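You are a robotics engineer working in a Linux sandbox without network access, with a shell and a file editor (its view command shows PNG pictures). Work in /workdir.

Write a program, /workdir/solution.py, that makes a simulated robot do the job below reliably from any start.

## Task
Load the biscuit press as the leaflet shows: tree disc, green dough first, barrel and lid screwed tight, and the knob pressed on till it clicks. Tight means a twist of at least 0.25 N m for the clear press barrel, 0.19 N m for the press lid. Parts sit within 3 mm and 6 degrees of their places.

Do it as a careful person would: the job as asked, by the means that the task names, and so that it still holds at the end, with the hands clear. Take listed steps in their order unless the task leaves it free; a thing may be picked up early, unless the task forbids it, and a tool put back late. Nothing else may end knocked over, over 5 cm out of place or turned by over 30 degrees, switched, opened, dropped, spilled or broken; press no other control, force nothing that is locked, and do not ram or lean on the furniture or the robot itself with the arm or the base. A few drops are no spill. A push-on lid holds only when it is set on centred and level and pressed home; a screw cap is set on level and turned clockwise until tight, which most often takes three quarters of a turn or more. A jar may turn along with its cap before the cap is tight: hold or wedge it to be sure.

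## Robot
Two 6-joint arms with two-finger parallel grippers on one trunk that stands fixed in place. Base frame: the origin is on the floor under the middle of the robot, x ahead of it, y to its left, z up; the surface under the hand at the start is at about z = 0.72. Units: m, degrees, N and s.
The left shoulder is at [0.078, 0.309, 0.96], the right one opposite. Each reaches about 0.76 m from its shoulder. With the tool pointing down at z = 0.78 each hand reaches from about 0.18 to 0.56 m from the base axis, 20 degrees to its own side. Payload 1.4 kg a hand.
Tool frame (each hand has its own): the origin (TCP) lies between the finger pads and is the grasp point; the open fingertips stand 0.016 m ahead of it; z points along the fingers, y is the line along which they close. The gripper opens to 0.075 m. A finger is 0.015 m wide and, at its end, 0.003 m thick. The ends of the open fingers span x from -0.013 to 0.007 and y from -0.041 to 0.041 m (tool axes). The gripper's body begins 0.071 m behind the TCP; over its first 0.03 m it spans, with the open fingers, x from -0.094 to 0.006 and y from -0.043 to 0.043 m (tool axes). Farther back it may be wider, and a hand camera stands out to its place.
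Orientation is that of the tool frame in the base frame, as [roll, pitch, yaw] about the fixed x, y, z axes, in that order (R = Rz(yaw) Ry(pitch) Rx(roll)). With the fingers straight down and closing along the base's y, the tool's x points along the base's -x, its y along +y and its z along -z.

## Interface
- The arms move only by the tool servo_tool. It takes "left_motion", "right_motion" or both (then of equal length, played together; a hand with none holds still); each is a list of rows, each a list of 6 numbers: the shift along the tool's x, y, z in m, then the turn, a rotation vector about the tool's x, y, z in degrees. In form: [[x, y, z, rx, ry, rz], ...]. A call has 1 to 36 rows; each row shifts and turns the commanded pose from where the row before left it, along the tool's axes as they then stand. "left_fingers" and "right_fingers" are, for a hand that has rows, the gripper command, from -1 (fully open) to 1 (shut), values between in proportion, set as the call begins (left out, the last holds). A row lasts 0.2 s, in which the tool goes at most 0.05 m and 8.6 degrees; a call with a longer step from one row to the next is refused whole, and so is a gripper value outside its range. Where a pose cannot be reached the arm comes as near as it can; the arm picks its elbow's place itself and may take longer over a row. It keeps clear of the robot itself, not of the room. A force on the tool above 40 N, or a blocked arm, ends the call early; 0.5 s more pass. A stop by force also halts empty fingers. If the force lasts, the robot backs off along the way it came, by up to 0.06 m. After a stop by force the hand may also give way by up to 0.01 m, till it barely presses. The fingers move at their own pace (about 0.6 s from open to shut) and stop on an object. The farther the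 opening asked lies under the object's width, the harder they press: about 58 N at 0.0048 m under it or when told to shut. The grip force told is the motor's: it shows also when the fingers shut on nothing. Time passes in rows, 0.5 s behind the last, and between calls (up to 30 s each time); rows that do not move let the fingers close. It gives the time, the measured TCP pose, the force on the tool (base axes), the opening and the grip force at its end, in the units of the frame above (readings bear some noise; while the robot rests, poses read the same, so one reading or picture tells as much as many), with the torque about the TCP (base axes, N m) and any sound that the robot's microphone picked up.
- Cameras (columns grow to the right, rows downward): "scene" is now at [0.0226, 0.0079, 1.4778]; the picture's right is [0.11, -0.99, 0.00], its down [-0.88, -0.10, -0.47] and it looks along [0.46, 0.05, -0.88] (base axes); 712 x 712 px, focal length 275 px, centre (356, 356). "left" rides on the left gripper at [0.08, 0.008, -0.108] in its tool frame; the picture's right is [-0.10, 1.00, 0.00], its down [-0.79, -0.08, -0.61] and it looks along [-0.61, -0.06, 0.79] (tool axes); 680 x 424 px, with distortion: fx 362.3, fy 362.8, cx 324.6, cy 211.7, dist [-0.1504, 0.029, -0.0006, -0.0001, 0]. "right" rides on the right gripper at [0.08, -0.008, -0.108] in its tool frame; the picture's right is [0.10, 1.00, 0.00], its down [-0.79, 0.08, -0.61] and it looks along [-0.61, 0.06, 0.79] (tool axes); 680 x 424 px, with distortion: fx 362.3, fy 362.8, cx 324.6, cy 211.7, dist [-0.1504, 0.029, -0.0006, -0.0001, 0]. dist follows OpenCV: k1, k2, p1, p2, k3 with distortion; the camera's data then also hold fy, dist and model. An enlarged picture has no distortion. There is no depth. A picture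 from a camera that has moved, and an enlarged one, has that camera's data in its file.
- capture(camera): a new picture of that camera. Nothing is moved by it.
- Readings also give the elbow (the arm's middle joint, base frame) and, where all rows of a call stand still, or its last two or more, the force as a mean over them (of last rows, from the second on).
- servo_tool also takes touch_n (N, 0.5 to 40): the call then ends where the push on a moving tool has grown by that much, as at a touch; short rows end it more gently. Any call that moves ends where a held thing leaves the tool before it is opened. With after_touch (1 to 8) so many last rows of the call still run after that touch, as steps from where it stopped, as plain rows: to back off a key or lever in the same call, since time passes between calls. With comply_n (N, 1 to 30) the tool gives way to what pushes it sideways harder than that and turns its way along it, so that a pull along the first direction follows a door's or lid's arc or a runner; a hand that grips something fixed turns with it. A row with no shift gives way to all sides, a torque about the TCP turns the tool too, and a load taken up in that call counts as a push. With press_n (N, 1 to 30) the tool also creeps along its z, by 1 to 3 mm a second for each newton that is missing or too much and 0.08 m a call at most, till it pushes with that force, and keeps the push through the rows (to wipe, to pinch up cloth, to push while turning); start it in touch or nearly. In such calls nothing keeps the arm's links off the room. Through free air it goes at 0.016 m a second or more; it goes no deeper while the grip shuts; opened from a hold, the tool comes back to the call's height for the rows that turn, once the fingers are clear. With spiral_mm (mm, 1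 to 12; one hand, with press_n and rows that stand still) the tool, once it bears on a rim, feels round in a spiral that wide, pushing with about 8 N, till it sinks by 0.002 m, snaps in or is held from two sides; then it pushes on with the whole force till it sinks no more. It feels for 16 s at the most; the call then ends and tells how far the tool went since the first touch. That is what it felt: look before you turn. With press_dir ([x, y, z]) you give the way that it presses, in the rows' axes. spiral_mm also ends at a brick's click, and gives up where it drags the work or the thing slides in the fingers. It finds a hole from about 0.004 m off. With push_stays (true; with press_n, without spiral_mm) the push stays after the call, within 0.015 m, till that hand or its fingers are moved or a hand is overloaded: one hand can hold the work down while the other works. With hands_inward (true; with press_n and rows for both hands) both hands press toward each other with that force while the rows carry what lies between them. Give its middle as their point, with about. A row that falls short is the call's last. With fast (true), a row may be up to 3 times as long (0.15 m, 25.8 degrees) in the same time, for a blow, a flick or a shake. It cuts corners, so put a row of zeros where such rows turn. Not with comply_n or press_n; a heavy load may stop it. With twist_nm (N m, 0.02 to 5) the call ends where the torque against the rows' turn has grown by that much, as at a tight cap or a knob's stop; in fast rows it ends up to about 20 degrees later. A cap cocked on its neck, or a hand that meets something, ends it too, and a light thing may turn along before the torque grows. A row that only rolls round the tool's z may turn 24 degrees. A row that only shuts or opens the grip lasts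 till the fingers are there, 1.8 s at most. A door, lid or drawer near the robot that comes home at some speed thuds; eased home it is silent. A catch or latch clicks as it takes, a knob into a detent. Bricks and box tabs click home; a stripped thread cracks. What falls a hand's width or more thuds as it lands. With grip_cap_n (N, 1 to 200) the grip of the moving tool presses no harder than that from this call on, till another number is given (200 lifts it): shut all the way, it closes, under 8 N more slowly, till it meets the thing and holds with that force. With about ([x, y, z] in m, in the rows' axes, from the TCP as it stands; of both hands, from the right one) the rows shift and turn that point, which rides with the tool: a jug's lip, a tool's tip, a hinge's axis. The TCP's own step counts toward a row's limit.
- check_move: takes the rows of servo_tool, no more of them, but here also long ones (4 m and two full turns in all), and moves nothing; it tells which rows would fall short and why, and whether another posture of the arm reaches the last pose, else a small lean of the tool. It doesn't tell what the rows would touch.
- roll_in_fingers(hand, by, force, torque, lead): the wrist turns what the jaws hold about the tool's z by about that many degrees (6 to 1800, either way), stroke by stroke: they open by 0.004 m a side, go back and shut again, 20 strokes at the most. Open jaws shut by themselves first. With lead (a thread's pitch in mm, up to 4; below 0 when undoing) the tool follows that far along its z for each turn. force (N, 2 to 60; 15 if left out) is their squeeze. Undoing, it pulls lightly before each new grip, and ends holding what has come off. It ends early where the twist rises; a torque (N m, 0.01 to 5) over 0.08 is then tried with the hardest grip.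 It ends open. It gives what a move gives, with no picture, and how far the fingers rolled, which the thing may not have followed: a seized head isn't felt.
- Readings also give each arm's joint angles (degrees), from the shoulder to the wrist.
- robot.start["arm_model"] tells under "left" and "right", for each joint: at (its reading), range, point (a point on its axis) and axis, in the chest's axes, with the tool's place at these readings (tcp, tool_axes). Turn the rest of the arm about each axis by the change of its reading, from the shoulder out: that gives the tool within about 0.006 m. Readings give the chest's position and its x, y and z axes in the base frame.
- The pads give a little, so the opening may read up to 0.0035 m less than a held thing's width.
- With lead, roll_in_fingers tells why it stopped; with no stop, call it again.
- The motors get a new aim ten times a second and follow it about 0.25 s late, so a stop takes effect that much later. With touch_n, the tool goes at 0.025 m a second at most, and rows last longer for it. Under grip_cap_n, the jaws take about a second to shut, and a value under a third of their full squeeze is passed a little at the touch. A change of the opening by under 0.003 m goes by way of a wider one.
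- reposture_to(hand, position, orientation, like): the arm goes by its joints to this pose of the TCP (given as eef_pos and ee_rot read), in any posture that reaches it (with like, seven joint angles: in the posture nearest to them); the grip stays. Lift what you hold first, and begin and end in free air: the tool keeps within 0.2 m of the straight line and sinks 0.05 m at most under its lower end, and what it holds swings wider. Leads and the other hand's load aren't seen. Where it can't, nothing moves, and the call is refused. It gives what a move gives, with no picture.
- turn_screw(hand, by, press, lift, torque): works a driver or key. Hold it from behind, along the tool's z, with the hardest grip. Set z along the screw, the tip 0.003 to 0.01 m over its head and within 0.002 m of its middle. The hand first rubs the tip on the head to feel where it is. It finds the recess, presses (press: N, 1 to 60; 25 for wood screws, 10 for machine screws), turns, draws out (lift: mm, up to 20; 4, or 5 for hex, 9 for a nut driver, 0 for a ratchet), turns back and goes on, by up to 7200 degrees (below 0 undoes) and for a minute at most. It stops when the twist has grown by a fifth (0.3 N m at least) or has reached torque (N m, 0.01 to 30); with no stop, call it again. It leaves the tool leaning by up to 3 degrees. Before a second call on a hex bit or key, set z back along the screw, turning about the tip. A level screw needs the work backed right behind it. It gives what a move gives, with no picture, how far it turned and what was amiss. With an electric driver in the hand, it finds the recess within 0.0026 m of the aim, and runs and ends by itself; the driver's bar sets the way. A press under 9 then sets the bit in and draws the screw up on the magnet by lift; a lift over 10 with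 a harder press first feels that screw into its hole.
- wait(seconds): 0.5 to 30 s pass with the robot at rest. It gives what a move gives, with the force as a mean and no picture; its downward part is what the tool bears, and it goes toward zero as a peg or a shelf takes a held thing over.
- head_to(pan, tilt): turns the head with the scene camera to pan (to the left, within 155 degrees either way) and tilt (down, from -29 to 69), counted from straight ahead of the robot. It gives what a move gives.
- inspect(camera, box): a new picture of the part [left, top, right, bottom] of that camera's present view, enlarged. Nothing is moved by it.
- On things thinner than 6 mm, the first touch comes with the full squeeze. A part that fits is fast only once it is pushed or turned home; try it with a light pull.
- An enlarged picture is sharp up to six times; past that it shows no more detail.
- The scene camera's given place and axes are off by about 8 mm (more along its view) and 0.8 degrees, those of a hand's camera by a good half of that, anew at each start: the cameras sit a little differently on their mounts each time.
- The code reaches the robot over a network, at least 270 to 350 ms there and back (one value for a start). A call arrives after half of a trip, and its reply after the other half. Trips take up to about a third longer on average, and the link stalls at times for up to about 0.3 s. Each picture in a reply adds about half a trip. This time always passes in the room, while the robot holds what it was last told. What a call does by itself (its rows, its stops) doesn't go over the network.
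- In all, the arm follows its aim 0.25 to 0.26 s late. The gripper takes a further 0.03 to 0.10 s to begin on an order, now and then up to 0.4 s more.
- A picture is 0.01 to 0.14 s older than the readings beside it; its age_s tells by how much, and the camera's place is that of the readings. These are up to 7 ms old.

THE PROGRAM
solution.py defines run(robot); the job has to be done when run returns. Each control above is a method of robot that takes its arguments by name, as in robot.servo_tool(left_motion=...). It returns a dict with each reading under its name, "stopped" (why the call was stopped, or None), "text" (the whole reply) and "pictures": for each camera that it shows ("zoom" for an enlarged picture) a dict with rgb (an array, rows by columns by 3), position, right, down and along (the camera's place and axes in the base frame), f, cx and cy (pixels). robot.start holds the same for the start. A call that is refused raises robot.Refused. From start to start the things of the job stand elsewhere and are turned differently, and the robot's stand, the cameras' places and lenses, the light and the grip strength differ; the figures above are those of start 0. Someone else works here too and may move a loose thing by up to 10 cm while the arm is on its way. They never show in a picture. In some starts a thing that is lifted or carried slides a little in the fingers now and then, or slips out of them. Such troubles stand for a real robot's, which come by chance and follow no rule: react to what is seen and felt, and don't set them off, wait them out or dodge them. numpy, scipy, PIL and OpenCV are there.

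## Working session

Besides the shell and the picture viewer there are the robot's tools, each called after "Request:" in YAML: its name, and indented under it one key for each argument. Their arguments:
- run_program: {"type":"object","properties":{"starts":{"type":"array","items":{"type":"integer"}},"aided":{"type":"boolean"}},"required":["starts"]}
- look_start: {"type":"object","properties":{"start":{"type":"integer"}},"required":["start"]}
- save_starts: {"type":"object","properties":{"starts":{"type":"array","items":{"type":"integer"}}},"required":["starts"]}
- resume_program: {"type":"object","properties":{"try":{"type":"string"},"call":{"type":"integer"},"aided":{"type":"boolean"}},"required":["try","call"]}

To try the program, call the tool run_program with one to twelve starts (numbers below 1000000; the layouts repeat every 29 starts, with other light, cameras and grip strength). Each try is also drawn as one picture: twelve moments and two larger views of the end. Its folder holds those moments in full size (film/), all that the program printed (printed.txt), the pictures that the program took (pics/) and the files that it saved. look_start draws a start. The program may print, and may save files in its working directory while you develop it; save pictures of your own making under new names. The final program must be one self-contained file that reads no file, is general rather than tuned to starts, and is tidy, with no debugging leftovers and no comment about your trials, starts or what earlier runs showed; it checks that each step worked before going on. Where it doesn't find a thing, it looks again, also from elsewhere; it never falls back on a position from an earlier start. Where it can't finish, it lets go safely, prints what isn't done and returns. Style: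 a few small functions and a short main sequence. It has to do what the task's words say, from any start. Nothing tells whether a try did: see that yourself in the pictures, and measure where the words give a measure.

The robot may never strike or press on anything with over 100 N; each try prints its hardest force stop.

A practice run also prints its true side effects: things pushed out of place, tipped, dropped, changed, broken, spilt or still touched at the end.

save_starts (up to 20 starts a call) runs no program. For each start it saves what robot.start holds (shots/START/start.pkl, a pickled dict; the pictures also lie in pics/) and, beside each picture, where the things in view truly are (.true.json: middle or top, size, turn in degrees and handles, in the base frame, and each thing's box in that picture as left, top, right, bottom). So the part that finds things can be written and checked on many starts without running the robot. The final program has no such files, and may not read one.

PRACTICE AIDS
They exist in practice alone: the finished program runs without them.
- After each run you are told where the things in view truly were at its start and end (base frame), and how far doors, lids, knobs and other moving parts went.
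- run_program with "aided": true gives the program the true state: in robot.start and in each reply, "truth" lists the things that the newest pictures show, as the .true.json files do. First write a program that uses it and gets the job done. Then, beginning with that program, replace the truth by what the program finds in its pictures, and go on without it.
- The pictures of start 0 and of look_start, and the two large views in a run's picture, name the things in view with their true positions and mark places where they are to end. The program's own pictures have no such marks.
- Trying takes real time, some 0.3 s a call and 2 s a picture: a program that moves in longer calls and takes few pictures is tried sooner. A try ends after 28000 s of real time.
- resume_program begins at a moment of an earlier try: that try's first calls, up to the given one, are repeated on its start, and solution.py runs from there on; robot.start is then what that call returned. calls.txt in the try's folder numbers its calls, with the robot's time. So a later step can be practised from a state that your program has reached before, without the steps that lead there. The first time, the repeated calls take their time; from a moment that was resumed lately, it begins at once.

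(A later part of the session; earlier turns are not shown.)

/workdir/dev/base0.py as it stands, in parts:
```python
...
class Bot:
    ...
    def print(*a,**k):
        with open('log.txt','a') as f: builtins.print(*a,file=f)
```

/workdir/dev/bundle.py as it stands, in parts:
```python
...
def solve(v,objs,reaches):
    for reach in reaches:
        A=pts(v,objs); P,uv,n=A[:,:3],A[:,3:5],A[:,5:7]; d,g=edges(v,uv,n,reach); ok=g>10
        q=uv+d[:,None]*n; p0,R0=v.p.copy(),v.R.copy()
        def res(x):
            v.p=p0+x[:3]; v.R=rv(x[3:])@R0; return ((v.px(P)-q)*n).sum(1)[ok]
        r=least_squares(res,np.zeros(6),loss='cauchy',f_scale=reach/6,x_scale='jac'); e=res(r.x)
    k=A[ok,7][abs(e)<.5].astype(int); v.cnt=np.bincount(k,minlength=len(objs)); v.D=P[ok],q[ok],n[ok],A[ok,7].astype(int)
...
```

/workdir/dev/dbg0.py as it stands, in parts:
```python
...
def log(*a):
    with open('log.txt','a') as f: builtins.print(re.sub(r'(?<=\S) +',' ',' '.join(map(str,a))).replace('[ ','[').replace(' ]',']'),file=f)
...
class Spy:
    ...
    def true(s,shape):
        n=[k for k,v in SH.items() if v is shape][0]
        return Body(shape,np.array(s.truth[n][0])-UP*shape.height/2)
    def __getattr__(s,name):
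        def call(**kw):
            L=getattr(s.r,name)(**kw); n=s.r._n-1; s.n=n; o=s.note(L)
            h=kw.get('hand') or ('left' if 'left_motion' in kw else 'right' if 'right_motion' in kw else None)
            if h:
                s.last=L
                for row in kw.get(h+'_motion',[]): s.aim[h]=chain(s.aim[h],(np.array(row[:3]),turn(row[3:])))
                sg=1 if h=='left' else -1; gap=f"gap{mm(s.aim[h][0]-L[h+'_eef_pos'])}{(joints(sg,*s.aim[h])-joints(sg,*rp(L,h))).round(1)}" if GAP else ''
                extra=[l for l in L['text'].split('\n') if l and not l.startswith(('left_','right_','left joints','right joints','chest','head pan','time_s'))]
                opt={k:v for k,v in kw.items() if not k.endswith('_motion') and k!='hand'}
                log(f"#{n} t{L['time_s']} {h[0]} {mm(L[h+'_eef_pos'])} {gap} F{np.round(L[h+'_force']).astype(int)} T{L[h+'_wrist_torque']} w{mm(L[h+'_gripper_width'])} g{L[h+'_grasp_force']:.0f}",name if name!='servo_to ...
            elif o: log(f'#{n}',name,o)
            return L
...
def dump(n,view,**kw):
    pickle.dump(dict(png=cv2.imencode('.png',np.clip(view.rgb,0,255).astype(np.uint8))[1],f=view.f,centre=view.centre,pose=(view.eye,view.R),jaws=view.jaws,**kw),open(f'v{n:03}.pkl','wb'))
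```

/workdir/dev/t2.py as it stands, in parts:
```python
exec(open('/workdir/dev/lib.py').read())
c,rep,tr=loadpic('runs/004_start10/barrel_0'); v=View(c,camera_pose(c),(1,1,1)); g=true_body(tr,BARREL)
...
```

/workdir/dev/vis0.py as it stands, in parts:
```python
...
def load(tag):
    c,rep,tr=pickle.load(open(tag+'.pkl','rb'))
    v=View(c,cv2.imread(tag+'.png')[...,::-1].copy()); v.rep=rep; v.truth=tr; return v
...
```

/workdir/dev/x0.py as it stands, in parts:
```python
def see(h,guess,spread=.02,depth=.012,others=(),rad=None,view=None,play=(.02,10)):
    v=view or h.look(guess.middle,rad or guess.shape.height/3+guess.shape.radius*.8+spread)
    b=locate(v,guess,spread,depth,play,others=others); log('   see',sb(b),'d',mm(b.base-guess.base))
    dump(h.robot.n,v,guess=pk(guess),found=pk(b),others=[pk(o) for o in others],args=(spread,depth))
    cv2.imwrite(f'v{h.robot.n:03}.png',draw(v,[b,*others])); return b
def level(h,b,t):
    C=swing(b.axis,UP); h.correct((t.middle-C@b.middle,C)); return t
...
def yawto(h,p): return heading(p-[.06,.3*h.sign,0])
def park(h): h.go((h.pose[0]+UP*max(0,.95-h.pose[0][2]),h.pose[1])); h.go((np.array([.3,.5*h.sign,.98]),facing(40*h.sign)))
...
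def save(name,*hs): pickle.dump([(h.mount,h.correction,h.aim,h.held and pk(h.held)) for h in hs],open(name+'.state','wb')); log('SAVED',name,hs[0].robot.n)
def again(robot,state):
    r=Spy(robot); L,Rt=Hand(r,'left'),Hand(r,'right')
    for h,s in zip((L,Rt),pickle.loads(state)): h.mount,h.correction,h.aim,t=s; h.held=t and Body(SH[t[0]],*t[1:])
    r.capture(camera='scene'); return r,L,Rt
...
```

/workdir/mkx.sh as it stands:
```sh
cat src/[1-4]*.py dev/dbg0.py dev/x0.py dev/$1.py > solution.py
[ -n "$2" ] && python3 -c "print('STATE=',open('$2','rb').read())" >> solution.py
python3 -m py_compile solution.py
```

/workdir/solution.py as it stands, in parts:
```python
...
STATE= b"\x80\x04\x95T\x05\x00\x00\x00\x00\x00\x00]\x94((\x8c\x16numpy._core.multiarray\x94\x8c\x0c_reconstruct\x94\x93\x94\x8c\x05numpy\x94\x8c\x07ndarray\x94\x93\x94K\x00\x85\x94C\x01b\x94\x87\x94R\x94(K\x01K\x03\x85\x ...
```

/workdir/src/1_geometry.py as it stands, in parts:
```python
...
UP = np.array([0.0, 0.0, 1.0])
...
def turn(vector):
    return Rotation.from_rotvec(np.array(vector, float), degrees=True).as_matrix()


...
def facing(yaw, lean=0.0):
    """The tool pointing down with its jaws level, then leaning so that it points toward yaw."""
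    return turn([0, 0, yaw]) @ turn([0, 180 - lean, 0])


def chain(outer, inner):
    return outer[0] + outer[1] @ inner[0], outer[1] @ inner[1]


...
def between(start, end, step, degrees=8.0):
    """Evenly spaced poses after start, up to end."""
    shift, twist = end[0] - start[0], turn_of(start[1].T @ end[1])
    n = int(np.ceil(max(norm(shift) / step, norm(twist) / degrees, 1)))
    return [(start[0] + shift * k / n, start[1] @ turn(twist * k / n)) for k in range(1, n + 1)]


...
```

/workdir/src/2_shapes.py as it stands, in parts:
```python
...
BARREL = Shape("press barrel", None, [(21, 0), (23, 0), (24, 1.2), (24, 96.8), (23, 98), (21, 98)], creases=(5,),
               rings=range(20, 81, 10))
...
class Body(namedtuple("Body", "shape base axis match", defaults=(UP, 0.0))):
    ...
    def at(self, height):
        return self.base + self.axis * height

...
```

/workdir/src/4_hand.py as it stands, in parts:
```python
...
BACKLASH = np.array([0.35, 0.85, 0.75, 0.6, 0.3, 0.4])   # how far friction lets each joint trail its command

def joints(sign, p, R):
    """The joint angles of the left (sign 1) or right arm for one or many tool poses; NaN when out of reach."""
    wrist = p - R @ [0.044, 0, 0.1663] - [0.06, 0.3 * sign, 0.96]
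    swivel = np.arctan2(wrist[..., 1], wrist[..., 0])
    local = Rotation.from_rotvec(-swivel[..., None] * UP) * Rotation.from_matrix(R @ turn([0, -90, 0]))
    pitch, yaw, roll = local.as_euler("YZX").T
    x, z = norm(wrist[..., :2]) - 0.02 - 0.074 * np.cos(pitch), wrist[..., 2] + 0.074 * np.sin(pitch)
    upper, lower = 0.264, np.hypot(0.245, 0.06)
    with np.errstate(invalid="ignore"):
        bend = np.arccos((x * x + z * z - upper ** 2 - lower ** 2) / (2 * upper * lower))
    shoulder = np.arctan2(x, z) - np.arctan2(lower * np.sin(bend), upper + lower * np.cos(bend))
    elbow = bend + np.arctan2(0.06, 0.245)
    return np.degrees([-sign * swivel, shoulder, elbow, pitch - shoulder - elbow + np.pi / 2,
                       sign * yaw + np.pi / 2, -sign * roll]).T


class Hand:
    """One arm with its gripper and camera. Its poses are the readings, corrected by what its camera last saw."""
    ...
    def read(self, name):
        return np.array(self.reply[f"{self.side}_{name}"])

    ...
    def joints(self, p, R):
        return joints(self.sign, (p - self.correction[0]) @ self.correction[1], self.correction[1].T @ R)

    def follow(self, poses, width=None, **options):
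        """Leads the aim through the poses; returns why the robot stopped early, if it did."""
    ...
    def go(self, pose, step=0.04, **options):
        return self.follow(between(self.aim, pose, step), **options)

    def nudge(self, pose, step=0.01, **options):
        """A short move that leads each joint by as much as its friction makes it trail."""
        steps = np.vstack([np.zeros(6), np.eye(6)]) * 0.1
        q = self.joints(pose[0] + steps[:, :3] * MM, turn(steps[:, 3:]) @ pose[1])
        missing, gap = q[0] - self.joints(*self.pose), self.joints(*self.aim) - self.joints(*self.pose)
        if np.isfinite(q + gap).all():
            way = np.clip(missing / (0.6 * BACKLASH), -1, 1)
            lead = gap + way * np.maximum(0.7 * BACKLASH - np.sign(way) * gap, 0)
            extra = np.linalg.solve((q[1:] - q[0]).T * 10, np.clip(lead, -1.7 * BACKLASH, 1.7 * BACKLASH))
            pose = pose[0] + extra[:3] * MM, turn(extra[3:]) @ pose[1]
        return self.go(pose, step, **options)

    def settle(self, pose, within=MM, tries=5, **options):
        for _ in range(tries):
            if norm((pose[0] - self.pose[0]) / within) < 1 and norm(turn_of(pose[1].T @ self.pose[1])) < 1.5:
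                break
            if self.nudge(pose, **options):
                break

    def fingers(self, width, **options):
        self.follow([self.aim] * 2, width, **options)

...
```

```bash
cd /workdir && d=$(ls -d runs/* | tail -1); echo $d; sed -E 's/gap\[[^]]*\]\[[^]]*\]//; s/\|tree[^|]*//' $d/log.txt
```

```text
runs/014_start11
#1 capture |foot [351, -152, 734] y93.0 t3 |barrel [348, -153, 792] y-86.0 t3
#4 t87.4 r [347.4 -143.3 830.6]  F[2 2 12] T[-0.21, 0.35, -0.03] w45.8 g60 {'press_n': 12} 
#5 t88.8 r [347.6 -144.7 830.4]  F[0 -1 12] T[-0.1, 0.33, 0.08] w45.8 g60 {'press_n': 12, 'twist_nm': 0.45} |foot [350, -153, 735] y92.0 t3 |barrel [347, -153, 792] y-108.0 t3
#6 t90.2 r [348.4 -144.6 830.3]  F[2 -1 14] T[-0.13, 0.4, 0.05] w45.8 g60 {'press_n': 12, 'twist_nm': 0.45} |foot [350, -153, 735] y91.0 t3 |barrel [348, -152, 792] y-132.0 t3
#7 t91.7 r [349. -144.6 830.8]  F[3 -1 13] T[-0.1, 0.37, 0.07] w45.8 g60 {'press_n': 12, 'twist_nm': 0.45} |foot [350, -152, 734] y93.0 t3 |barrel [348, -151, 791] y-157.0 t3
#8 t93.0 r [350.1 -143.7 831.1]  F[0 -2 12] T[0.01, 0.34, 0.1] w45.8 g60 {'press_n': 12, 'twist_nm': 0.45} |foot [351, -150, 734] y95.0 t2 |barrel [349, -149, 791] y179.0 t2
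#9 t94.4 r [350.8 -143.7 831.6]  F[1 -3 14] T[-0.02, 0.37, 0.08] w45.8 g60 {'press_n': 12, 'twist_nm': 0.45} |foot [352, -149, 734] y96.0 t2 |barrel [351, -148, 790] y155.0 t2
ht_joint angles: [21.3, 16.0, 0.0, 122.2, 37.8, 90.9, 103.7]
right_elbow: [0.1458, -0.2661, 1.2139]
right joints allow a turn about the tool's z of: [10.0, -230.0]
chest position: [-0.0, 0.0001, 0.96]
chest axes: [[1.0, 0.0, 0.0002], [0.0, 1.0, 0.0], [-0.0002, 0.0, 1.0]]
head pan, tilt: [-1.9, 57.4]
#10 t95.8 r [345.9 -144.7 816.2]  F[0 -1 1] T[0.0, 0.05, 0.02] w74.7 g0 {'right_fingers': -1.0} |foot [352, -150, 733] y96.0 t0 |barrel [352, -150, 789] y155.0 t0
#11 t99.4 r [345.6 -145.4 812.5]  F[-3 -1 0] T[-0.02, 0.02, -0.08] w74.7 g0 
#12 t102.6 r [345.6 -145.5 810.4]  F[2 2 -1] T[-0.06, 0.05, -0.03] w74.7 g0 
   see barrel [350.3 -149.4 741.9] a[0.4 -0.] m0.60 d [-1.7 0.6 1.9]
#14 t104.4 r [342.2 -143.4 813.3]  F[3 2 0] T[-0.05, 0.03, -0.03] w74.7 g0 
#15 t105.4 r [342.8 -144.5 812.9]  F[-2 -2 -2] T[-0.01, -0.03, -0.06] w74.7 g0 
#16 t106.4 r [344.8 -142.1 814.5]  F[-2 -2 0] T[-0.03, -0.01, -0.02] w74.7 g0 
#17 t107.4 r [344.9 -142.3 814.6]  F[-1 -1 -1] T[0.0, -0.01, -0.01] w74.7 g0 
#18 t108.4 r [345. -142.3 814.7]  F[0 -1 0] T[0.01, -0.01, 0.01] w74.7 g0 
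#19 t110.3 r [346.5 -140. 815.3]  F[0 0 0] T[-0.01, -0.03, 0.0] w46.0 g60 {'right_fingers': 1.0} |foot [352, -150, 734] y97.0 t1 |barrel [351, -150, 790] y155.0 t1
#20 t111.7 r [345.6 -141.4 813.4]  F[-3 -2 6] T[0.04, 0.31, 0.06] w46.0 g60 {'press_n': 12, 'twist_nm': 0.45} |foot [352, -152, 734] y88.0 t2 |barrel [350, -151, 790] y133.0 t2
#21 t113.1 r [346.1 -141.1 811.7]  F[-2 -1 8] T[0.14, 0.27, 0.03] w46.0 g59 {'press_n': 12, 'twist_nm': 0.45} |foot [351, -153, 734] y87.0 t2 |barrel [349, -151, 790] y109.0 t2
#22 t114.5 r [347.2 -141.5 810.9]  F[-2 -2 11] T[0.14, 0.3, 0.06] w46.0 g60 {'press_n': 12, 'twist_nm': 0.45} |foot [351, -153, 734] y85.0 t2 |barrel [349, -152, 790] y85.0 t2
#23 t116.0 r [348.8 -141.8 810.]  F[-3 -3 10] T[0.16, 0.2, 0.03] w46.0 g60 {'press_n': 12, 'twist_nm': 0.45} |foot [350, -153, 734] y85.0 t2 |barrel [350, -152, 790] y61.0 t2
#24 t117.4 r [350.3 -142.1 810.]  F[1 -2 12] T[0.06, 0.04, 0.06] w46.0 g60 {'press_n': 12, 'twist_nm': 0.45} |foot [350, -153, 734] y84.0 t2 |barrel [350, -151, 789] y37.0 t2
#25 t118.8 r [350.4 -142.5 810.2]  F[-1 -4 14] T[-0.01, -0.08, 0.06] w46.0 g60 {'press_n': 12, 'twist_nm': 0.45} |foot [349, -152, 734] y81.0 t1 |barrel [350, -151, 789] y13.0 t1
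#26 t120.2 r [348.8 -136.4 810.8]  F[-1 -2 15] T[-0.34, -0.24, -0.01] w46.0 g60 {'press_n': 12, 'twist_nm': 0.45} |foot [346, -141, 734] y63.0 t1 |barrel [347, -141, 789] y-11.0 t1
#27 t121.7 r [348.9 -134.7 811.4]  F[-2 -3 15] T[-0.36, -0.18, 0.02] w46.0 g59 {'press_n': 12, 'twist_nm': 0.45} |foot [347, -138, 733] y57.0 t0 |barrel [347, -138, 788] y-35.0 t0
ht_joint angles: [20.9, 21.2, 0.0, 121.1, 33.8, 87.4, 89.5]
right_elbow: [0.168, -0.2591, 1.206]
right joints allow a turn about the tool's z of: [20.0, -220.0]
chest position: [-0.0001, 0.0001, 0.96]
chest axes: [[1.0, 0.0, 0.0003], [0.0, 1.0, 0.0], [-0.0003, 0.0, 1.0]]
head pan, tilt: [-1.9, 57.4]
#28 t123.1 r [349.8 -134.6 794.1]  F[1 1 0] T[0.01, 0.03, 0.01] w75.0 g0 {'right_fingers': -1.0} 
#29 t126.6 r [349.1 -137.6 792.]  F[1 0 0] T[0.04, 0.06, -0.04] w75.0 g0 
#30 t130.0 r [349.2 -138.5 787.9]  F[3 1 -1] T[0.01, 0.03, -0.03] w75.0 g0 
   see barrel [343.9 -137.8 741.1] a[0.4 -0.1] m0.60 d [-3.1 0.2 2.1]
#32 t132.1 r [343.9 -129.1 811.2]  F[2 1 -1] T[-0.03, 0.03, -0.01] w75.0 g0 
#33 t133.1 r [344.6 -128. 812.5]  F[0 -1 0] T[0.02, 0.0, 0.01] w75.0 g0 
#34 t134.1 r [344.6 -128. 812.6]  F[-1 -1 -2] T[0.0, -0.02, -0.04] w75.0 g0 
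#35 t135.1 r [344.6 -127.9 812.6]  F[0 -1 -1] T[-0.03, -0.03, -0.02] w75.0 g0 
#36 t136.1 r [344.7 -127.8 812.7]  F[0 0 -1] T[0.02, 0.02, 0.01] w75.0 g0 
#37 t138.0 r [344.3 -128. 812.9]  F[1 0 1] T[0.01, 0.0, -0.03] w46.7 g60 {'right_fingers': 1.0} |foot [347, -138, 733] y57.0 t1 |barrel [348, -137, 789] y-35.0 t1
#38 t139.4 r [344.5 -127.5 810.4]  F[-3 -1 5] T[0.03, 0.25, 0.04] w46.7 g60 {'press_n': 12, 'twist_nm': 0.45} |foot [349, -136, 733] y46.0 t1 |barrel [348, -135, 789] y-58.0 t1
#39 t140.8 r [344.2 -127. 808.9]  F[-3 -1 9] T[0.07, 0.34, 0.06] w46.7 g60 {'press_n': 12, 'twist_nm': 0.45} |barrel [348, -135, 788] y-82.0 t1
#40 t142.2 r [344.8 -126.2 807.5]  F[0 -1 12] T[0.19, 0.3, 0.11] w46.7 g60 {'press_n': 12, 'twist_nm': 0.45} |barrel [349, -135, 788] y-105.0 t1
#41 t143.7 r [345.7 -126.9 806.9]  F[0 0 11] T[0.07, 0.32, 0.03] w46.7 g60 {'press_n': 12, 'twist_nm': 0.45} |foot [349, -136, 733] y45.0 t0 |barrel [349, -135, 788] y-129.0 t0
#42 t145.2 r [346.7 -126.5 806.4]  F[0 -1 12] T[0.14, -0.02, 0.07] w46.7 g60 {'press_n': 12, 'twist_nm': 0.45} |barrel [349, -135, 787] y-153.0 t0
#43 t146.6 r [347.3 -126.8 806.9]  F[0 -2 14] T[-0.05, -0.11, 0.04] w46.7 g60 {'press_n': 12, 'twist_nm': 0.45} |barrel [349, -135, 787] y-178.0 t0
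#44 t148.2 r [347.6 -126.5 807.5]  F[2 -3 15] T[-0.1, 0.39, 0.07] w46.7 g60 {'press_n': 12, 'twist_nm': 0.45} |foot [349, -135, 733] y45.0 t0 |barrel [349, -135, 787] y159.0 t0
#45 t149.6 r [348.2 -126.5 808.3]  F[0 -4 17] T[-0.27, 0.14, 0.02] w46.7 g60 {'press_n': 12, 'twist_nm': 0.45} |barrel [349, -135, 787] y134.0 t0
t_joint angles: [23.0, 22.7, 0.0, 119.3, 35.2, 88.9, 91.5]
right_elbow: [0.172, -0.2522, 1.2032]
right joints allow a turn about the tool's z of: [20.0, -220.0]
chest position: [-0.0001, 0.0001, 0.96]
chest axes: [[1.0, 0.0, 0.0002], [0.0, 1.0, 0.0], [-0.0002, 0.0, 1.0]]
head pan, tilt: [-1.9, 57.4]
#46 t151.0 r [352.4 -123.2 791.9]  F[0 0 1] T[-0.04, 0.03, 0.02] w74.5 g0 {'right_fingers': -1.0} 
#47 t154.4 r [349.9 -123.7 789.]  F[-4 -2 1] T[0.0, -0.03, -0.04] w74.5 g0 
#48 t157.6 r [349.6 -124. 785.3]  F[3 2 -1] T[0.01, 0.03, -0.05] w74.5 g0 
   see barrel [344.9 -134.8 739.5] a[0.6 -0.] m0.56 d [-4.1 0.2 1.5]
#50 t159.7 r [349.2 -119.8 810.7]  F[2 1 -2] T[0.0, -0.03, -0.04] w74.5 g0 
#51 t160.7 r [349.8 -120.2 811.7]  F[0 1 -1] T[-0.03, -0.02, -0.01] w74.5 g0 
#52 t161.7 r [349.8 -120.2 811.8]  F[0 0 -1] T[0.01, -0.02, -0.02] w74.5 g0 
#53 t162.7 r [350.1 -120.6 811.7]  F[0 0 -1] T[-0.05, 0.0, 0.0] w74.5 g0 
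#54 t163.7 r [350.1 -120.6 811.8]  F[0 0 0] T[-0.03, -0.02, 0.01] w74.5 g0 
#55 t165.7 r [348.6 -121.3 812.2]  F[0 -1 -1] T[-0.04, -0.03, 0.03] w46.2 g60 {'right_fingers': 1.0} |foot [353, -132, 733] y46.0 t1 |barrel [353, -132, 787] y135.0 t1
#56 t167.1 r [350.1 -121.2 809.7]  F[-2 0 8] T[-0.04, 0.41, 0.07] w46.2 g60 {'press_n': 12, 'twist_nm': 0.45} |foot [355, -132, 733] y34.0 t1 |barrel [355, -132, 787] y112.0 t1
#57 t168.5 r [350.1 -120.5 808.4]  F[-1 -1 11] T[-0.01, 0.52, 0.07] w46.2 g60 {'press_n': 12, 'twist_nm': 0.45} |foot [355, -132, 734] y33.0 t1 |barrel [354, -132, 787] y89.0 t1
#58 t169.9 r [351.6 -120.8 807.1]  F[-1 -2 13] T[0.04, 0.44, 0.07] w46.2 g60 {'press_n': 12, 'twist_nm': 0.45} |barrel [354, -132, 787] y65.0 t1
#59 t171.3 r [352.5 -121.6 806.3]  F[-1 -2 11] T[0.0, 0.28, 0.04] w46.2 g60 {'press_n': 12, 'twist_nm': 0.45} |foot [355, -132, 734] y32.0 t1 |barrel [354, -132, 787] y41.0 t1
#60 t172.9 r [348.4 -123. 806.1]  F[-1 -1 11] T[0.11, 0.03, 0.07] w46.2 g60 {'press_n': 12, 'twist_nm': 0.45} |foot [348, -134, 734] y18.0 t1 |barrel [348, -132, 787] y17.0 t1
#61 t174.3 r [348.5 -115.4 805.9]  F[2 1 14] T[-0.47, 0.2, 0.16] w46.2 g59 {'press_n': 12, 'twist_nm': 0.45} |foot [347, -122, 733] y-6.0 t0 |barrel [347, -122, 786] y-7.0 t0
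#62 t175.7 r [349.8 -120.2 806.8]  F[1 -2 15] T[-0.21, 0.15, 0.25] w46.2 g59 {'press_n': 12, 'twist_nm': 0.45} |foot [349, -127, 733] y-27.0 t0 |barrel [349, -127, 786] y-30.0 t0
#63 t177.2 r [349. -117.1 807.8]  F[1 -2 16] T[-0.57, 0.39, 0.26] w46.0 g59 {'press_n': 12, 'twist_nm': 0.45} |foot [348, -122, 733] y-50.0 t0 |barrel [348, -122, 786] y-54.0 t0
_joint angles: [24.0, 24.9, 0.0, 116.3, 37.1, 88.0, 90.0]
right_elbow: [0.1798, -0.2471, 1.1999]
right joints allow a turn about the tool's z of: [20.0, -220.0]
chest position: [-0.0001, 0.0001, 0.96]
chest axes: [[1.0, 0.0, 0.0002], [0.0, 1.0, 0.0], [-0.0002, 0.0, 1.0]]
head pan, tilt: [-1.9, 57.4]
#64 t178.6 r [356.4 -114.5 793.4]  F[1 0 1] T[0.02, 0.07, 0.04] w75.0 g0 {'right_fingers': -1.0} 
#65 t182.0 r [353.6 -118.1 787.6]  F[-3 -2 1] T[-0.02, -0.03, -0.03] w75.0 g0 
#66 t185.2 r [353.5 -118. 783.7]  F[1 1 0] T[-0.04, 0.04, -0.05] w75.0 g0 |foot [348, -123, 733] y-50.0 t0 |barrel [348, -123, 786] y-54.0 t0
   see barrel [343.6 -122.3 738.1] a[0.6 0.1] m0.55 d [-4.4 0.7 1.1]
#68 t187.4 r [350.3 -110.7 808.2]  F[0 1 -1] T[0.02, -0.03, 0.0] w75.0 g0 
#69 t188.4 r [348.7 -108.9 808.3]  F[0 0 -1] T[0.04, 0.0, -0.04] w75.0 g0 
#70 t189.4 r [349.1 -110.9 808.5]  F[0 0 -1] T[-0.01, -0.05, -0.06] w75.0 g0 
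#71 t190.4 r [349. -109.6 808.7]  F[-1 -1 0] T[0.03, -0.02, -0.02] w75.0 g0 
#72 t191.4 r [349.2 -110.5 808.8]  F[1 0 -2] T[0.04, -0.02, -0.03] w75.0 g0 
#73 t193.4 r [349.1 -110.1 809.1]  F[1 1 0] T[-0.01, -0.03, 0.0] w46.9 g60 {'right_fingers': 1.0} |foot [352, -119, 733] y-50.0 t1 |barrel [353, -119, 786] y-54.0 t1
SAVED c 73
```

```bash
cd /workdir && python3 - <<'EOF'
s=open('dev/dbg0.py').read()
s=s.replace("""                extra=[l""","""                pickle.dump((n,h,s.aim[h],{k:v for k,v in L.items() if k not in('pictures','text')}),open('replies.pkl','ab'))
                extra=[l""")
open('dev/dbg0.py','w').write(s)
EOF
cat > dev/x3.py <<'EOF'
def run(robot):
    r=Spy(robot); L,h=Hand(r,'left'),Hand(r,'right'); park(L); rng=np.random.default_rng(0)
    c=np.array([.36,-.30,.74]); h.go((c+UP*.2,facing(0)),width=0); h.go((c,facing(0)),.02)
    for i in range(30): h.go((c+np.r_[rng.uniform(-.01,.01,2),-rng.uniform(.005,.03)],facing(0)@turn(rng.uniform(-3,3,3))),.01)
    h.go((c+UP*.1,facing(0)))
    for i in range(20): h.go((c+UP*.1+rng.uniform(-.02,.02,3),facing(0)@turn(rng.uniform(-4,4,3))))
    h.go((c+UP*.02,facing(0))); h.go((c-UP*.03,facing(0)),.005,touch_n=6); h.fingers(0); h.go((h.aim[0]+UP*.04,facing(0)))
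    h.go((c-UP*.09,facing(0)),.005); h.fingers(0); h.go((h.aim[0]+UP*.05,facing(0)))
EOF
sh mkx.sh x3
```

```text
(no output)
```

Request:
run_program:
  starts: [11,0]
  aided: true

```text
start 11: the program ran to its end; ended at 83 s after 64 calls; force stops 1, the hardest at 41 N; side effects: none; picture: runs/015_start11/film.png
truly, at the start (base frame, m): biscuit press foot middle [0.348, -0.154, 0.733], turned 93.0 degrees; tree disc middle [0.365, 0.176, 0.741], turned -66.0 degrees; green dough roll middle [0.623, 0.073, 0.737], turned -51.0 degrees; cream dough roll middle [0.576, 0.271, 0.745], turned 20.0 degrees; press plunger middle [0.631, -0.175, 0.767], turned 131.0 degrees; clear press barrel middle [0.444, -0.155, 0.769], turned -86.0 degrees; press lid middle [0.524, -0.136, 0.728], turned 69.0 degrees; plunger knob middle [0.42, 0.013, 0.733], turned 119.0 degrees; star disc middle [0.398, 0.104, 0.741], turned -66.0 degrees; disc holder middle [0.365, 0.176, 0.73], turned 24.0 degrees; heart disc middle [0.332, 0.249, 0.741], turned -66.0 degrees; dough board middle [0.569, 0.243, 0.724], turned 8.0 degrees
truly, at the end (base frame, m): biscuit press foot middle [0.348, -0.154, 0.733], turned 93.0 degrees; tree disc middle [0.365, 0.176, 0.741], turned -66.0 degrees; green dough roll middle [0.623, 0.073, 0.737], turned -51.0 degrees; cream dough roll middle [0.576, 0.271, 0.745], turned 20.0 degrees; press plunger middle [0.631, -0.175, 0.767], turned 131.0 degrees; clear press barrel middle [0.444, -0.155, 0.769], turned -86.0 degrees; press lid middle [0.524, -0.136, 0.728], turned 69.0 degrees; plunger knob middle [0.42, 0.013, 0.733], turned 119.0 degrees; heart disc middle [0.332, 0.249, 0.741], turned -66.0 degrees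; star disc middle [0.398, 0.104, 0.741], turned -66.0 degrees; disc holder middle [0.365, 0.176, 0.73], turned 24.0 degrees; dough board middle [0.569, 0.243, 0.724], turned 8.0 degrees

start 0: the program ran to its end; ended at 85 s after 64 calls; force stops 1, the hardest at 42 N; side effects: none; picture: runs/015_start0/film.png
truly, at the start (base frame, m): biscuit press foot middle [0.324, -0.14, 0.733], turned 167.0 degrees; tree disc middle [0.372, 0.242, 0.741], turned -126.0 degrees; green dough roll middle [0.544, 0.133, 0.742], turned -103.0 degrees; cream dough roll middle [0.529, 0.413, 0.737], turned -5.0 degrees; press plunger middle [0.479, -0.059, 0.767], turned 107.0 degrees; clear press barrel middle [0.653, 0.164, 0.769], turned -2.0 degrees; press lid middle [0.633, -0.205, 0.728], turned -23.0 degrees; plunger knob middle [0.693, 0.071, 0.733], turned 35.0 degrees; heart disc middle [0.419, 0.307, 0.741], turned -126.0 degrees; disc holder middle [0.372, 0.242, 0.73], turned -36.0 degrees; star disc middle [0.325, 0.177, 0.741], turned -126.0 degrees; dough board middle [0.556, 0.231, 0.724], turned 3.0 degrees
truly, at the end (base frame, m): biscuit press foot middle [0.324, -0.14, 0.733], turned 167.0 degrees; tree disc middle [0.372, 0.242, 0.741], turned -126.0 degrees; green dough roll middle [0.544, 0.133, 0.742], turned -103.0 degrees; cream dough roll middle [0.529, 0.413, 0.737], turned -5.0 degrees; press plunger middle [0.479, -0.059, 0.767], turned 107.0 degrees; clear press barrel middle [0.653, 0.164, 0.769], turned -2.0 degrees; press lid middle [0.633, -0.205, 0.728], turned -23.0 degrees; plunger knob middle [0.693, 0.071, 0.733], turned 35.0 degrees; heart disc middle [0.419, 0.307, 0.741], turned -126.0 degrees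; disc holder middle [0.372, 0.242, 0.73], turned -36.0 degrees; star disc middle [0.325, 0.177, 0.741], turned -126.0 degrees; dough board middle [0.556, 0.231, 0.724], turned 3.0 degrees
```

```bash
cd /workdir && cat >> dev/lib.py <<'EOF'
def replies(d):
    o=[]
    with open(d+'/replies.pkl','rb') as f:
        while True:
            try: o.append(pickle.load(f))
            except EOFError: return o
def rp(L,h): return np.array(L[h+'_eef_pos']),Rotation.from_euler('xyz',L[h+'_ee_rot'],degrees=True).as_matrix()
EOF
cat > dev/t3.py <<'EOF'
exec(open('/workdir/dev/lib.py').read())
for d in glob.glob('runs/015_*'):
    G,Tq=[],[]
    for n,h,aim,L in replies(d)[4:55]:
        p,R=rp(L,h); st=np.vstack([np.zeros(6),np.eye(6)])*1e-5
        q=joints(-1,p+st[:,:3],turn(np.degrees(st[:,3:]))@R); Ji=np.radians(q[1:]-q[0]).T/1e-5
        Tq.append(-np.linalg.solve(Ji.T,np.r_[L[h+'_force'],L[h+'_wrist_torque']])); G.append(np.radians(joints(-1,*aim)-q[0]))
    G,Tq=np.array(G),np.array(Tq)
    for j in range(6):
        c=np.polyfit(G[:,j],Tq[:,j],1); print(j+1,c.round(2),'res deg',np.degrees(np.std(Tq[:,j]-np.polyval(c,G[:,j]))/c[0]).round(2),'range',np.degrees(np.ptp(G[:,j])).round(1))
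EOF
python3 dev/t3.py; tail -8 runs/015_start11/log.txt
```

```text
1 [25.05  0.03] res deg 0.55 range 1.3
2 [53.32  0.26] res deg 1.22 range 4.6
3 [63.67  0.2 ] res deg 0.47 range 4.0
4 [7.91 0.  ] res deg 4.35 range 6.7
5 [8.31 0.  ] res deg 0.91 range 4.6
6 [5.31 0.02] res deg 0.48 range 1.8
1 [39.24  0.11] res deg 0.36 range 1.5
2 [55.56  0.36] res deg 1.11 range 4.8
3 [70.3   0.12] res deg 0.35 range 3.2
4 [ 9.67 -0.06] res deg 3.22 range 7.4
5 [8.82 0.01] res deg 1.0 range 4.6
6 [5.33 0.01] res deg 0.52 range 2.6
#57 t68.8 r [359.9 -294.7 829.2] gap[-3. -1.8 -4.3][-0. 0.7 0.3 -0.2 0.5 0.1] F[0 0 1] T[0.03, 0.04, 0.08] w0.0 g46 
#58 t70.0 r [362.1 -296.7 764.1] gap[-2.1 -3.3 -4.1][-0.6 0.8 0.1 -0.2 -0.2 -0.7] F[0 0 1] T[-0.02, 0.04, -0.06] w0.0 g46 
#59 t72.9 r [361.2 -297.4 734.8] gap[-1.2 -2.6 -24.8][-0.6 4.1 0.5 -4.7 -0.3 -0.5] F[0 0 0] T[-0.01, 0.05, -0.01] w0.0 g46 {'touch_n': 6} STOP:stopped in row 10 (right hand): the force on the tool changed by as much as was asked; the commanded pose now lies on the row's line, as far along as the tool got stopped in row 10 (right hand): the force on the tool changed by as much as was asked; the commanded pose now lies on the row's line, as far along as the tool got 
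#60 t74.1 r [361.3 -297.7 734.8] gap[-1.3 -2.3 -24.8][-0.5 4.2 0.4 -4.6 -0.2 -0.5] F[1 0 1] T[0.01, 0.04, -0.01] w0.0 g46 {'right_fingers': 1.0} 
#61 t75.3 r [355.7 -297.3 768.] gap[4.2 -2.9 -18.][-0.6 2.6 0.8 -4.6 -0.3 -0.5] F[0 0 -1] T[-0.04, -0.01, -0.05] w0.0 g46 
#62 t80.5 r [358.8 -296.6 733.7] gap[0.1 -5.6 -108.5][-0.8 18. 0.3 -21.8 0.2 -0.7] F[-1 0 3] T[0.03, 0.0, -0.02] w0.0 g0 STOP:stopped in row 22 (right hand): the force on the tool passed its limit at 41 N (the readings are from after the stop); the commanded pose is now the measured one stops so far: 1, the hardest at 41 N stopped in row 22 (right hand): the force on the tool passed its limit at 41 N (the readings are from after the stop); the commanded pose is now the measured one 
#63 t81.7 r [359.2 -296.9 733.6] gap[-0.3 -5.3 -108.4][-0.8 18. 0.3 -21.7 0.2 -0.7] F[-1 1 5] T[0.02, 0.01, 0.01] w0.0 g0 {'right_fingers': 1.0} stops so far: 1, the hardest at 41 N 
#64 t82.9 r [361.2 -298.4 770.4] gap[-5.3 -3.6 -95.3][-0.5 14.8 4.8 -22. 0.2 -0.4] F[3 0 -2] T[0.05, 0.04, -0.02] w0.0 g0 stops so far: 1, the hardest at 41 N 
```

```bash
cd /workdir && sed -n '5,22p' runs/015_start11/log.txt | cut -c1-200; cat >> dev/t3.py <<'EOF'
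    print(np.c_[np.degrees(G),np.degrees(Tq/[80,80,80,10,10,10])][:14].round(1))
EOF
python3 dev/t3.py | tail -14
```

```text
#7 t10.2 r [361.5 -302.5 734.7] gap[1.2 -2.1 -0.7][-0.6 0.5 -0.6 0.4 -0.4 -0.1] F[-1 1 0] T[0.0, -0.01, 0.02] w0.0 g46 
#8 t11.5 r [362.6 -298.1 733.2] gap[-0.5 2.7 -11.8][0.4 1.8 0.4 -2.3 -0.2 -0.4] F[-3 0 8] T[0.04, -0.05, -0.03] w0.0 g46 
#9 t12.7 r [363.1 -303.6 732.7] gap[4. -5.7 -15.9][-0.7 2.3 0.4 -4. 0.5 -0.5] F[-2 2 8] T[-0.01, -0.02, 0.03] w0.0 g46 
#10 t14.1 r [361.8 -301.8 735.] gap[-5.8 0.3 -0.7][0.1 -0.4 1.2 -0.4 0.3 0.5] F[3 1 1] T[-0.04, -0.02, 0.02] w0.0 g45 
#11 t15.4 r [362.5 -299.7 732.] gap[-0.2 -2.6 -21.9][0.1 3.6 0.4 -4.2 1.2 0.2] F[-2 0 16] T[0.06, -0.09, 0.0] w0.0 g46 
#12 t16.8 r [363. -301.3 734.4] gap[0.8 -0.9 -2.8][0. -0.3 1.3 -2.2 0.2 -0.4] F[3 0 2] T[-0.02, 0.03, 0.02] w0.0 g45 
#13 t18.3 r [362.7 -298.7 732.5] gap[-3. 6.5 -20.9][0.3 2.7 1.8 -5.2 -1.7 0.1] F[1 -2 15] T[-0.01, -0.07, 0.02] w0.0 g46 
#14 t19.5 r [362.6 -299.9 734.3] gap[-0.7 -3.3 -9.1][-0.2 0.8 1.5 -3.3 1. 0.3] F[2 0 6] T[0.02, 0.01, 0.06] w0.0 g46 
#15 t20.8 r [362. -299.3 733.1] gap[-10.3 6. -17.8][0. 3. 0.9 -2. -2.1 -0.1] F[-1 0 10] T[-0.07, -0.05, -0.07] w0.0 g46 
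#16 t21.9 r [362.2 -302.5 734.1] gap[-5.5 -4.5 -10.4][-0.3 1. 1.8 -2.9 0.8 -0.6] F[3 2 8] T[0.01, 0.0, 0.01] w0.0 g46 
#17 t22.9 r [361.2 -302.7 735.] gap[-3.1 -3.3 -2.3][-0.4 0.2 0.6 -0.4 0.5 0.3] F[-1 0 1] T[0.07, -0.03, 0.01] w0.0 g46 
#18 t24.1 r [361.8 -298.7 734.1] gap[-7.8 7.5 -8.2][0.2 1.5 0.4 -0.3 -2.1 0.8] F[-1 -2 3] T[0.01, -0.01, 0.0] w0.0 g46 
#19 t25.2 r [361.9 -298. 733.5] gap[-3.1 7.1 -11.][0.5 2. 0. -1.3 -1.3 0.7] F[-3 -2 7] T[0.01, -0.05, 0.05] w0.0 g46 
#20 t26.4 r [362.9 -300.8 732.7] gap[6.1 0. -16.6][-0.3 2.6 0. -4.1 -0.7 -0.6] F[-3 0 9] T[-0.03, -0.02, 0.0] w0.0 g46 
#21 t27.6 r [362.3 -297.7 733.5] gap[-4. 2.4 -16.3][0.2 2.1 1.6 -4.1 -0.5 0.2] F[1 0 12] T[0.0, 0.03, 0.03] w0.0 g46 
#22 t29.0 r [367.9 -293. 735.7] gap[0.6 2.4 -1.1][0.1 0.4 -0.5 0.2 -0.5 0.3] F[-1 0 0] T[-0.04, -0.04, 0.02] w0.0 g46 
#23 t30.4 r [369. -292.9 733.1] gap[-16. 2.4 -20.4][0.4 2.9 2.1 -2.9 -0.5 -0.6] F[3 0 15] T[-0.02, -0.06, -0.06] w0.0 g46 
#24 t31.8 r [366.7 -292.3 734.5] gap[-0.7 0.8 -6.2][-0.4 1.1 0. -0.9 -0.8 0.5] F[-2 0 1] T[-0.04, -0.02, 0.04] w0.0 g46 
[[-0.2  0.9 -0.9  0.3 -0.3  0.   0.  -0.  -0.4 -2.8 -0.1 -0.2]
 [ 0.5  2.5 -0.2 -2.2 -1.  -0.2  0.5  1.4  0.2 -4.2 -2.5  0.5]
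 [-0.7  2.9 -0.1 -4.1  0.  -0.6 -0.3  1.6 -0.1 -7.7  1.3 -0.2]
 [-0.  -0.2  0.9 -0.3 -0.   0.6  0.2  1.   1.   2.5 -0.7  0.3]
 [ 0.   3.9  0.6 -5.1  0.3  0.4  0.1  3.   0.6 -7.6 -0.6  0.4]
 [-0.1 -0.1  1.3 -2.7 -0.7 -0.6 -0.1  0.9  0.7  1.   0.3 -0.3]
 [ 0.1  3.   1.9 -6.  -2.7  0.3  0.3  3.9  1.8 -3.6 -2.   0.3]
 [-0.1  0.9  1.6 -3.9 -0.   0.7 -0.   1.7  1.1 -0.2 -0.5  0.5]
 [ 0.1  3.2  0.8 -2.5 -2.7  0.1  0.4  2.8  0.9 -4.9 -2.2  0.3]
 [-0.4  1.4  1.4 -3.   0.3 -0.5 -0.4  2.2  1.1 -2.   1.7 -0.7]
 [-0.3  0.4  0.4 -0.5  0.2  0.5 -0.3  0.6  0.7  2.   1.   0.1]
 [ 0.2  1.6  0.5 -0.9 -2.7  1.6  0.7  1.   0.3 -2.1 -3.4  1.3]
 [ 0.8  2.3 -0.  -1.7 -1.8  1.6  0.5  1.4  0.2 -4.3 -2.2  0.8]
 [-0.1  3.   0.  -4.8 -1.2  0.1  0.   2.   0.  -7.7 -0.5 -0. ]]
```

```bash
cd /workdir && python3 - <<'EOF'
s=open('src/4_hand.py').read()
s=s.replace('''

def joints(sign''','''STIFFNESS = np.radians([80, 80, 80, 10, 10, 10])        # N m per degree


def forward(sign, q):
    """The tool pose of the left (sign 1) or right arm, and how fast each joint moves the TCP (m per radian)."""
    axes = [(0, 0, -sign), (0, 1, 0), (0, 1, 0), (0, 1, 0), (0, 0, sign), (-sign, 0, 0)]
    links = [(0.02, 0, 0), (0, 0, 0.264), (0.245, 0, 0.06), (0.074, 0, 0), (0, 0, 0), (0.1663, 0, -0.044)]
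    p, R, hinges = np.array([0.06, 0.3 * sign, 0.96]), np.eye(3), []
    for axis, link, degrees in zip(np.array(axes), links, q - [0, 0, 90, 0, 90, 0]):
        hinges.append((p, R @ axis))
        R = R @ turn(axis * degrees)
        p = p + R @ link
    return (p, R @ turn([0, 90, 0])), np.array([np.cross(axis, p - hinge) for hinge, axis in hinges])


def joints(sign''',1).replace("of the left (sign 1) or right arm for one","for one")
a=s.index("    def nudge(self"); b=s.index("    def settle(self")
s=s[:a]+'''    def led(self, pose, lead=0.0, push=0.0):
        """The aim that is `lead` degrees ahead of pose in each joint and bears down there with `push` newtons."""
        q = self.joints(*pose)
        if not np.isfinite(q + lead).all():
            return pose
        return chain(self.correction, forward(self.sign, q + lead - push * forward(self.sign, q)[1][:, 2] / STIFFNESS)[0])

    def nudge(self, pose, step=0.01, **options):
        """A short move that leads each joint by as much as its friction makes it trail."""
        now = self.joints(*self.pose)
        gap, way = self.joints(*self.aim) - now, np.clip((self.joints(*pose) - now) / (0.6 * BACKLASH), -1, 1)
        lead = gap + way * np.maximum(0.7 * BACKLASH - np.sign(way) * gap, 0)
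        return self.go(self.led(pose, np.clip(lead, -1.7 * BACKLASH, 1.7 * BACKLASH)), step, **options)

'''+s[b:]
open('src/4_hand.py','w').write(s)
s=open('dev/dbg0.py').read()
s=s.replace("""('STOP:'+L['stopped']) if L['stopped'] else '',""","")
open('dev/dbg0.py','w').write(s)
EOF
cat >> dev/x0.py <<'EOF'
def twist(h,pose,deg,N,**kw):
    p,R=pose; n=int(np.ceil(abs(deg)/7)); ps=[(p,turn([0,0,-deg*k/n])@R) for k in range(1,n+1)]
    h.follow([h.led(x,push=N) for x in ps],**kw); return ps[-1]
def regrip(h,shape,height,yaw):
    h.fingers(.075); p=h.aim[0]; y=yawto(h,p); h.follow(between(h.aim,(p,facing(y)),.04)+between((p,facing(y)),(p,facing(y+yaw)),.04))
    b=see(h,h.robot.true(shape),.008,.004); b=level(h,b,h.robot.true(shape)); pose=(b.at(height),facing(y+yaw)); h.settle(pose,.002,3); h.fingers(0); return pose
EOF
cat > dev/x2.py <<'EOF'
def run(robot):
    r,L,h=again(robot,STATE)
    h.go(h.pose)
    for stroke in range(5):
        pose=regrip(h,BARREL,.09,90); N=28
        h.go(h.led(pose,push=N),.015,); k=0
        for i in range(6):
            pose=twist(h,pose,30,N); k+=h.read('wrist_torque')[2]>.25
            if k>=3 or h.reply['stopped']: break
        if k>=3:
            for i in range(10): pose=twist(h,pose,-4,N)
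        h.go(pose,.015)
        if k>=3: break
    save('c',L,h)
EOF
sh mkx.sh x2 runs/013_start11/b.state
cat > lg.sh <<'EOF'
d=$(ls -d runs/* | tail -1); [ -n "$1" ] && d=$(ls -d runs/$1*); echo $d; sed -E 's/gap\[[^]]*\]\[[^]]*\]//; s/\|tree[^|]*//; s/ t[0-9.]+ ([lr]) / \1 /' $d/log.txt
EOF
```

```text
(no output)
```

Request:
resume_program:
  try: "013_start11"
  call: 70
  aided: true

```text
start 11: the program ran to its end; ended at 189 s after 62 calls; force stops 0; side effects: press barrel is still touched; picture: runs/016_start11/film.png
truly, at the start (base frame, m): biscuit press foot middle [0.348, -0.154, 0.733], turned 93.0 degrees; tree disc middle [0.365, 0.176, 0.741], turned -66.0 degrees; green dough roll middle [0.623, 0.073, 0.737], turned -51.0 degrees; cream dough roll middle [0.576, 0.271, 0.745], turned 20.0 degrees; press plunger middle [0.631, -0.175, 0.767], turned 131.0 degrees; clear press barrel middle [0.444, -0.155, 0.769], turned -86.0 degrees; press lid middle [0.524, -0.136, 0.728], turned 69.0 degrees; plunger knob middle [0.42, 0.013, 0.733], turned 119.0 degrees; star disc middle [0.398, 0.104, 0.741], turned -66.0 degrees; disc holder middle [0.365, 0.176, 0.73], turned 24.0 degrees; heart disc middle [0.332, 0.249, 0.741], turned -66.0 degrees; dough board middle [0.569, 0.243, 0.724], turned 8.0 degrees
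truly, at the end (base frame, m): biscuit press foot middle [0.333, -0.167, 0.734], turned 51.0 degrees; tree disc middle [0.334, -0.168, 0.736], turned 168.0 degrees; green dough roll middle [0.623, 0.073, 0.737], turned -51.0 degrees; cream dough roll middle [0.576, 0.271, 0.745], turned 20.0 degrees; press plunger middle [0.631, -0.175, 0.767], turned 131.0 degrees; clear press barrel middle [0.332, -0.168, 0.787], turned 44.0 degrees; press lid middle [0.524, -0.136, 0.728], turned 69.0 degrees; plunger knob middle [0.42, 0.013, 0.733], turned 119.0 degrees; star disc middle [0.398, 0.104, 0.741], turned -66.0 degrees; heart disc middle [0.332, 0.249, 0.741], turned -66.0 degrees; disc holder middle [0.365, 0.176, 0.73], turned 24.0 degrees; dough board middle [0.569, 0.243, 0.724], turned 8.0 degrees
```

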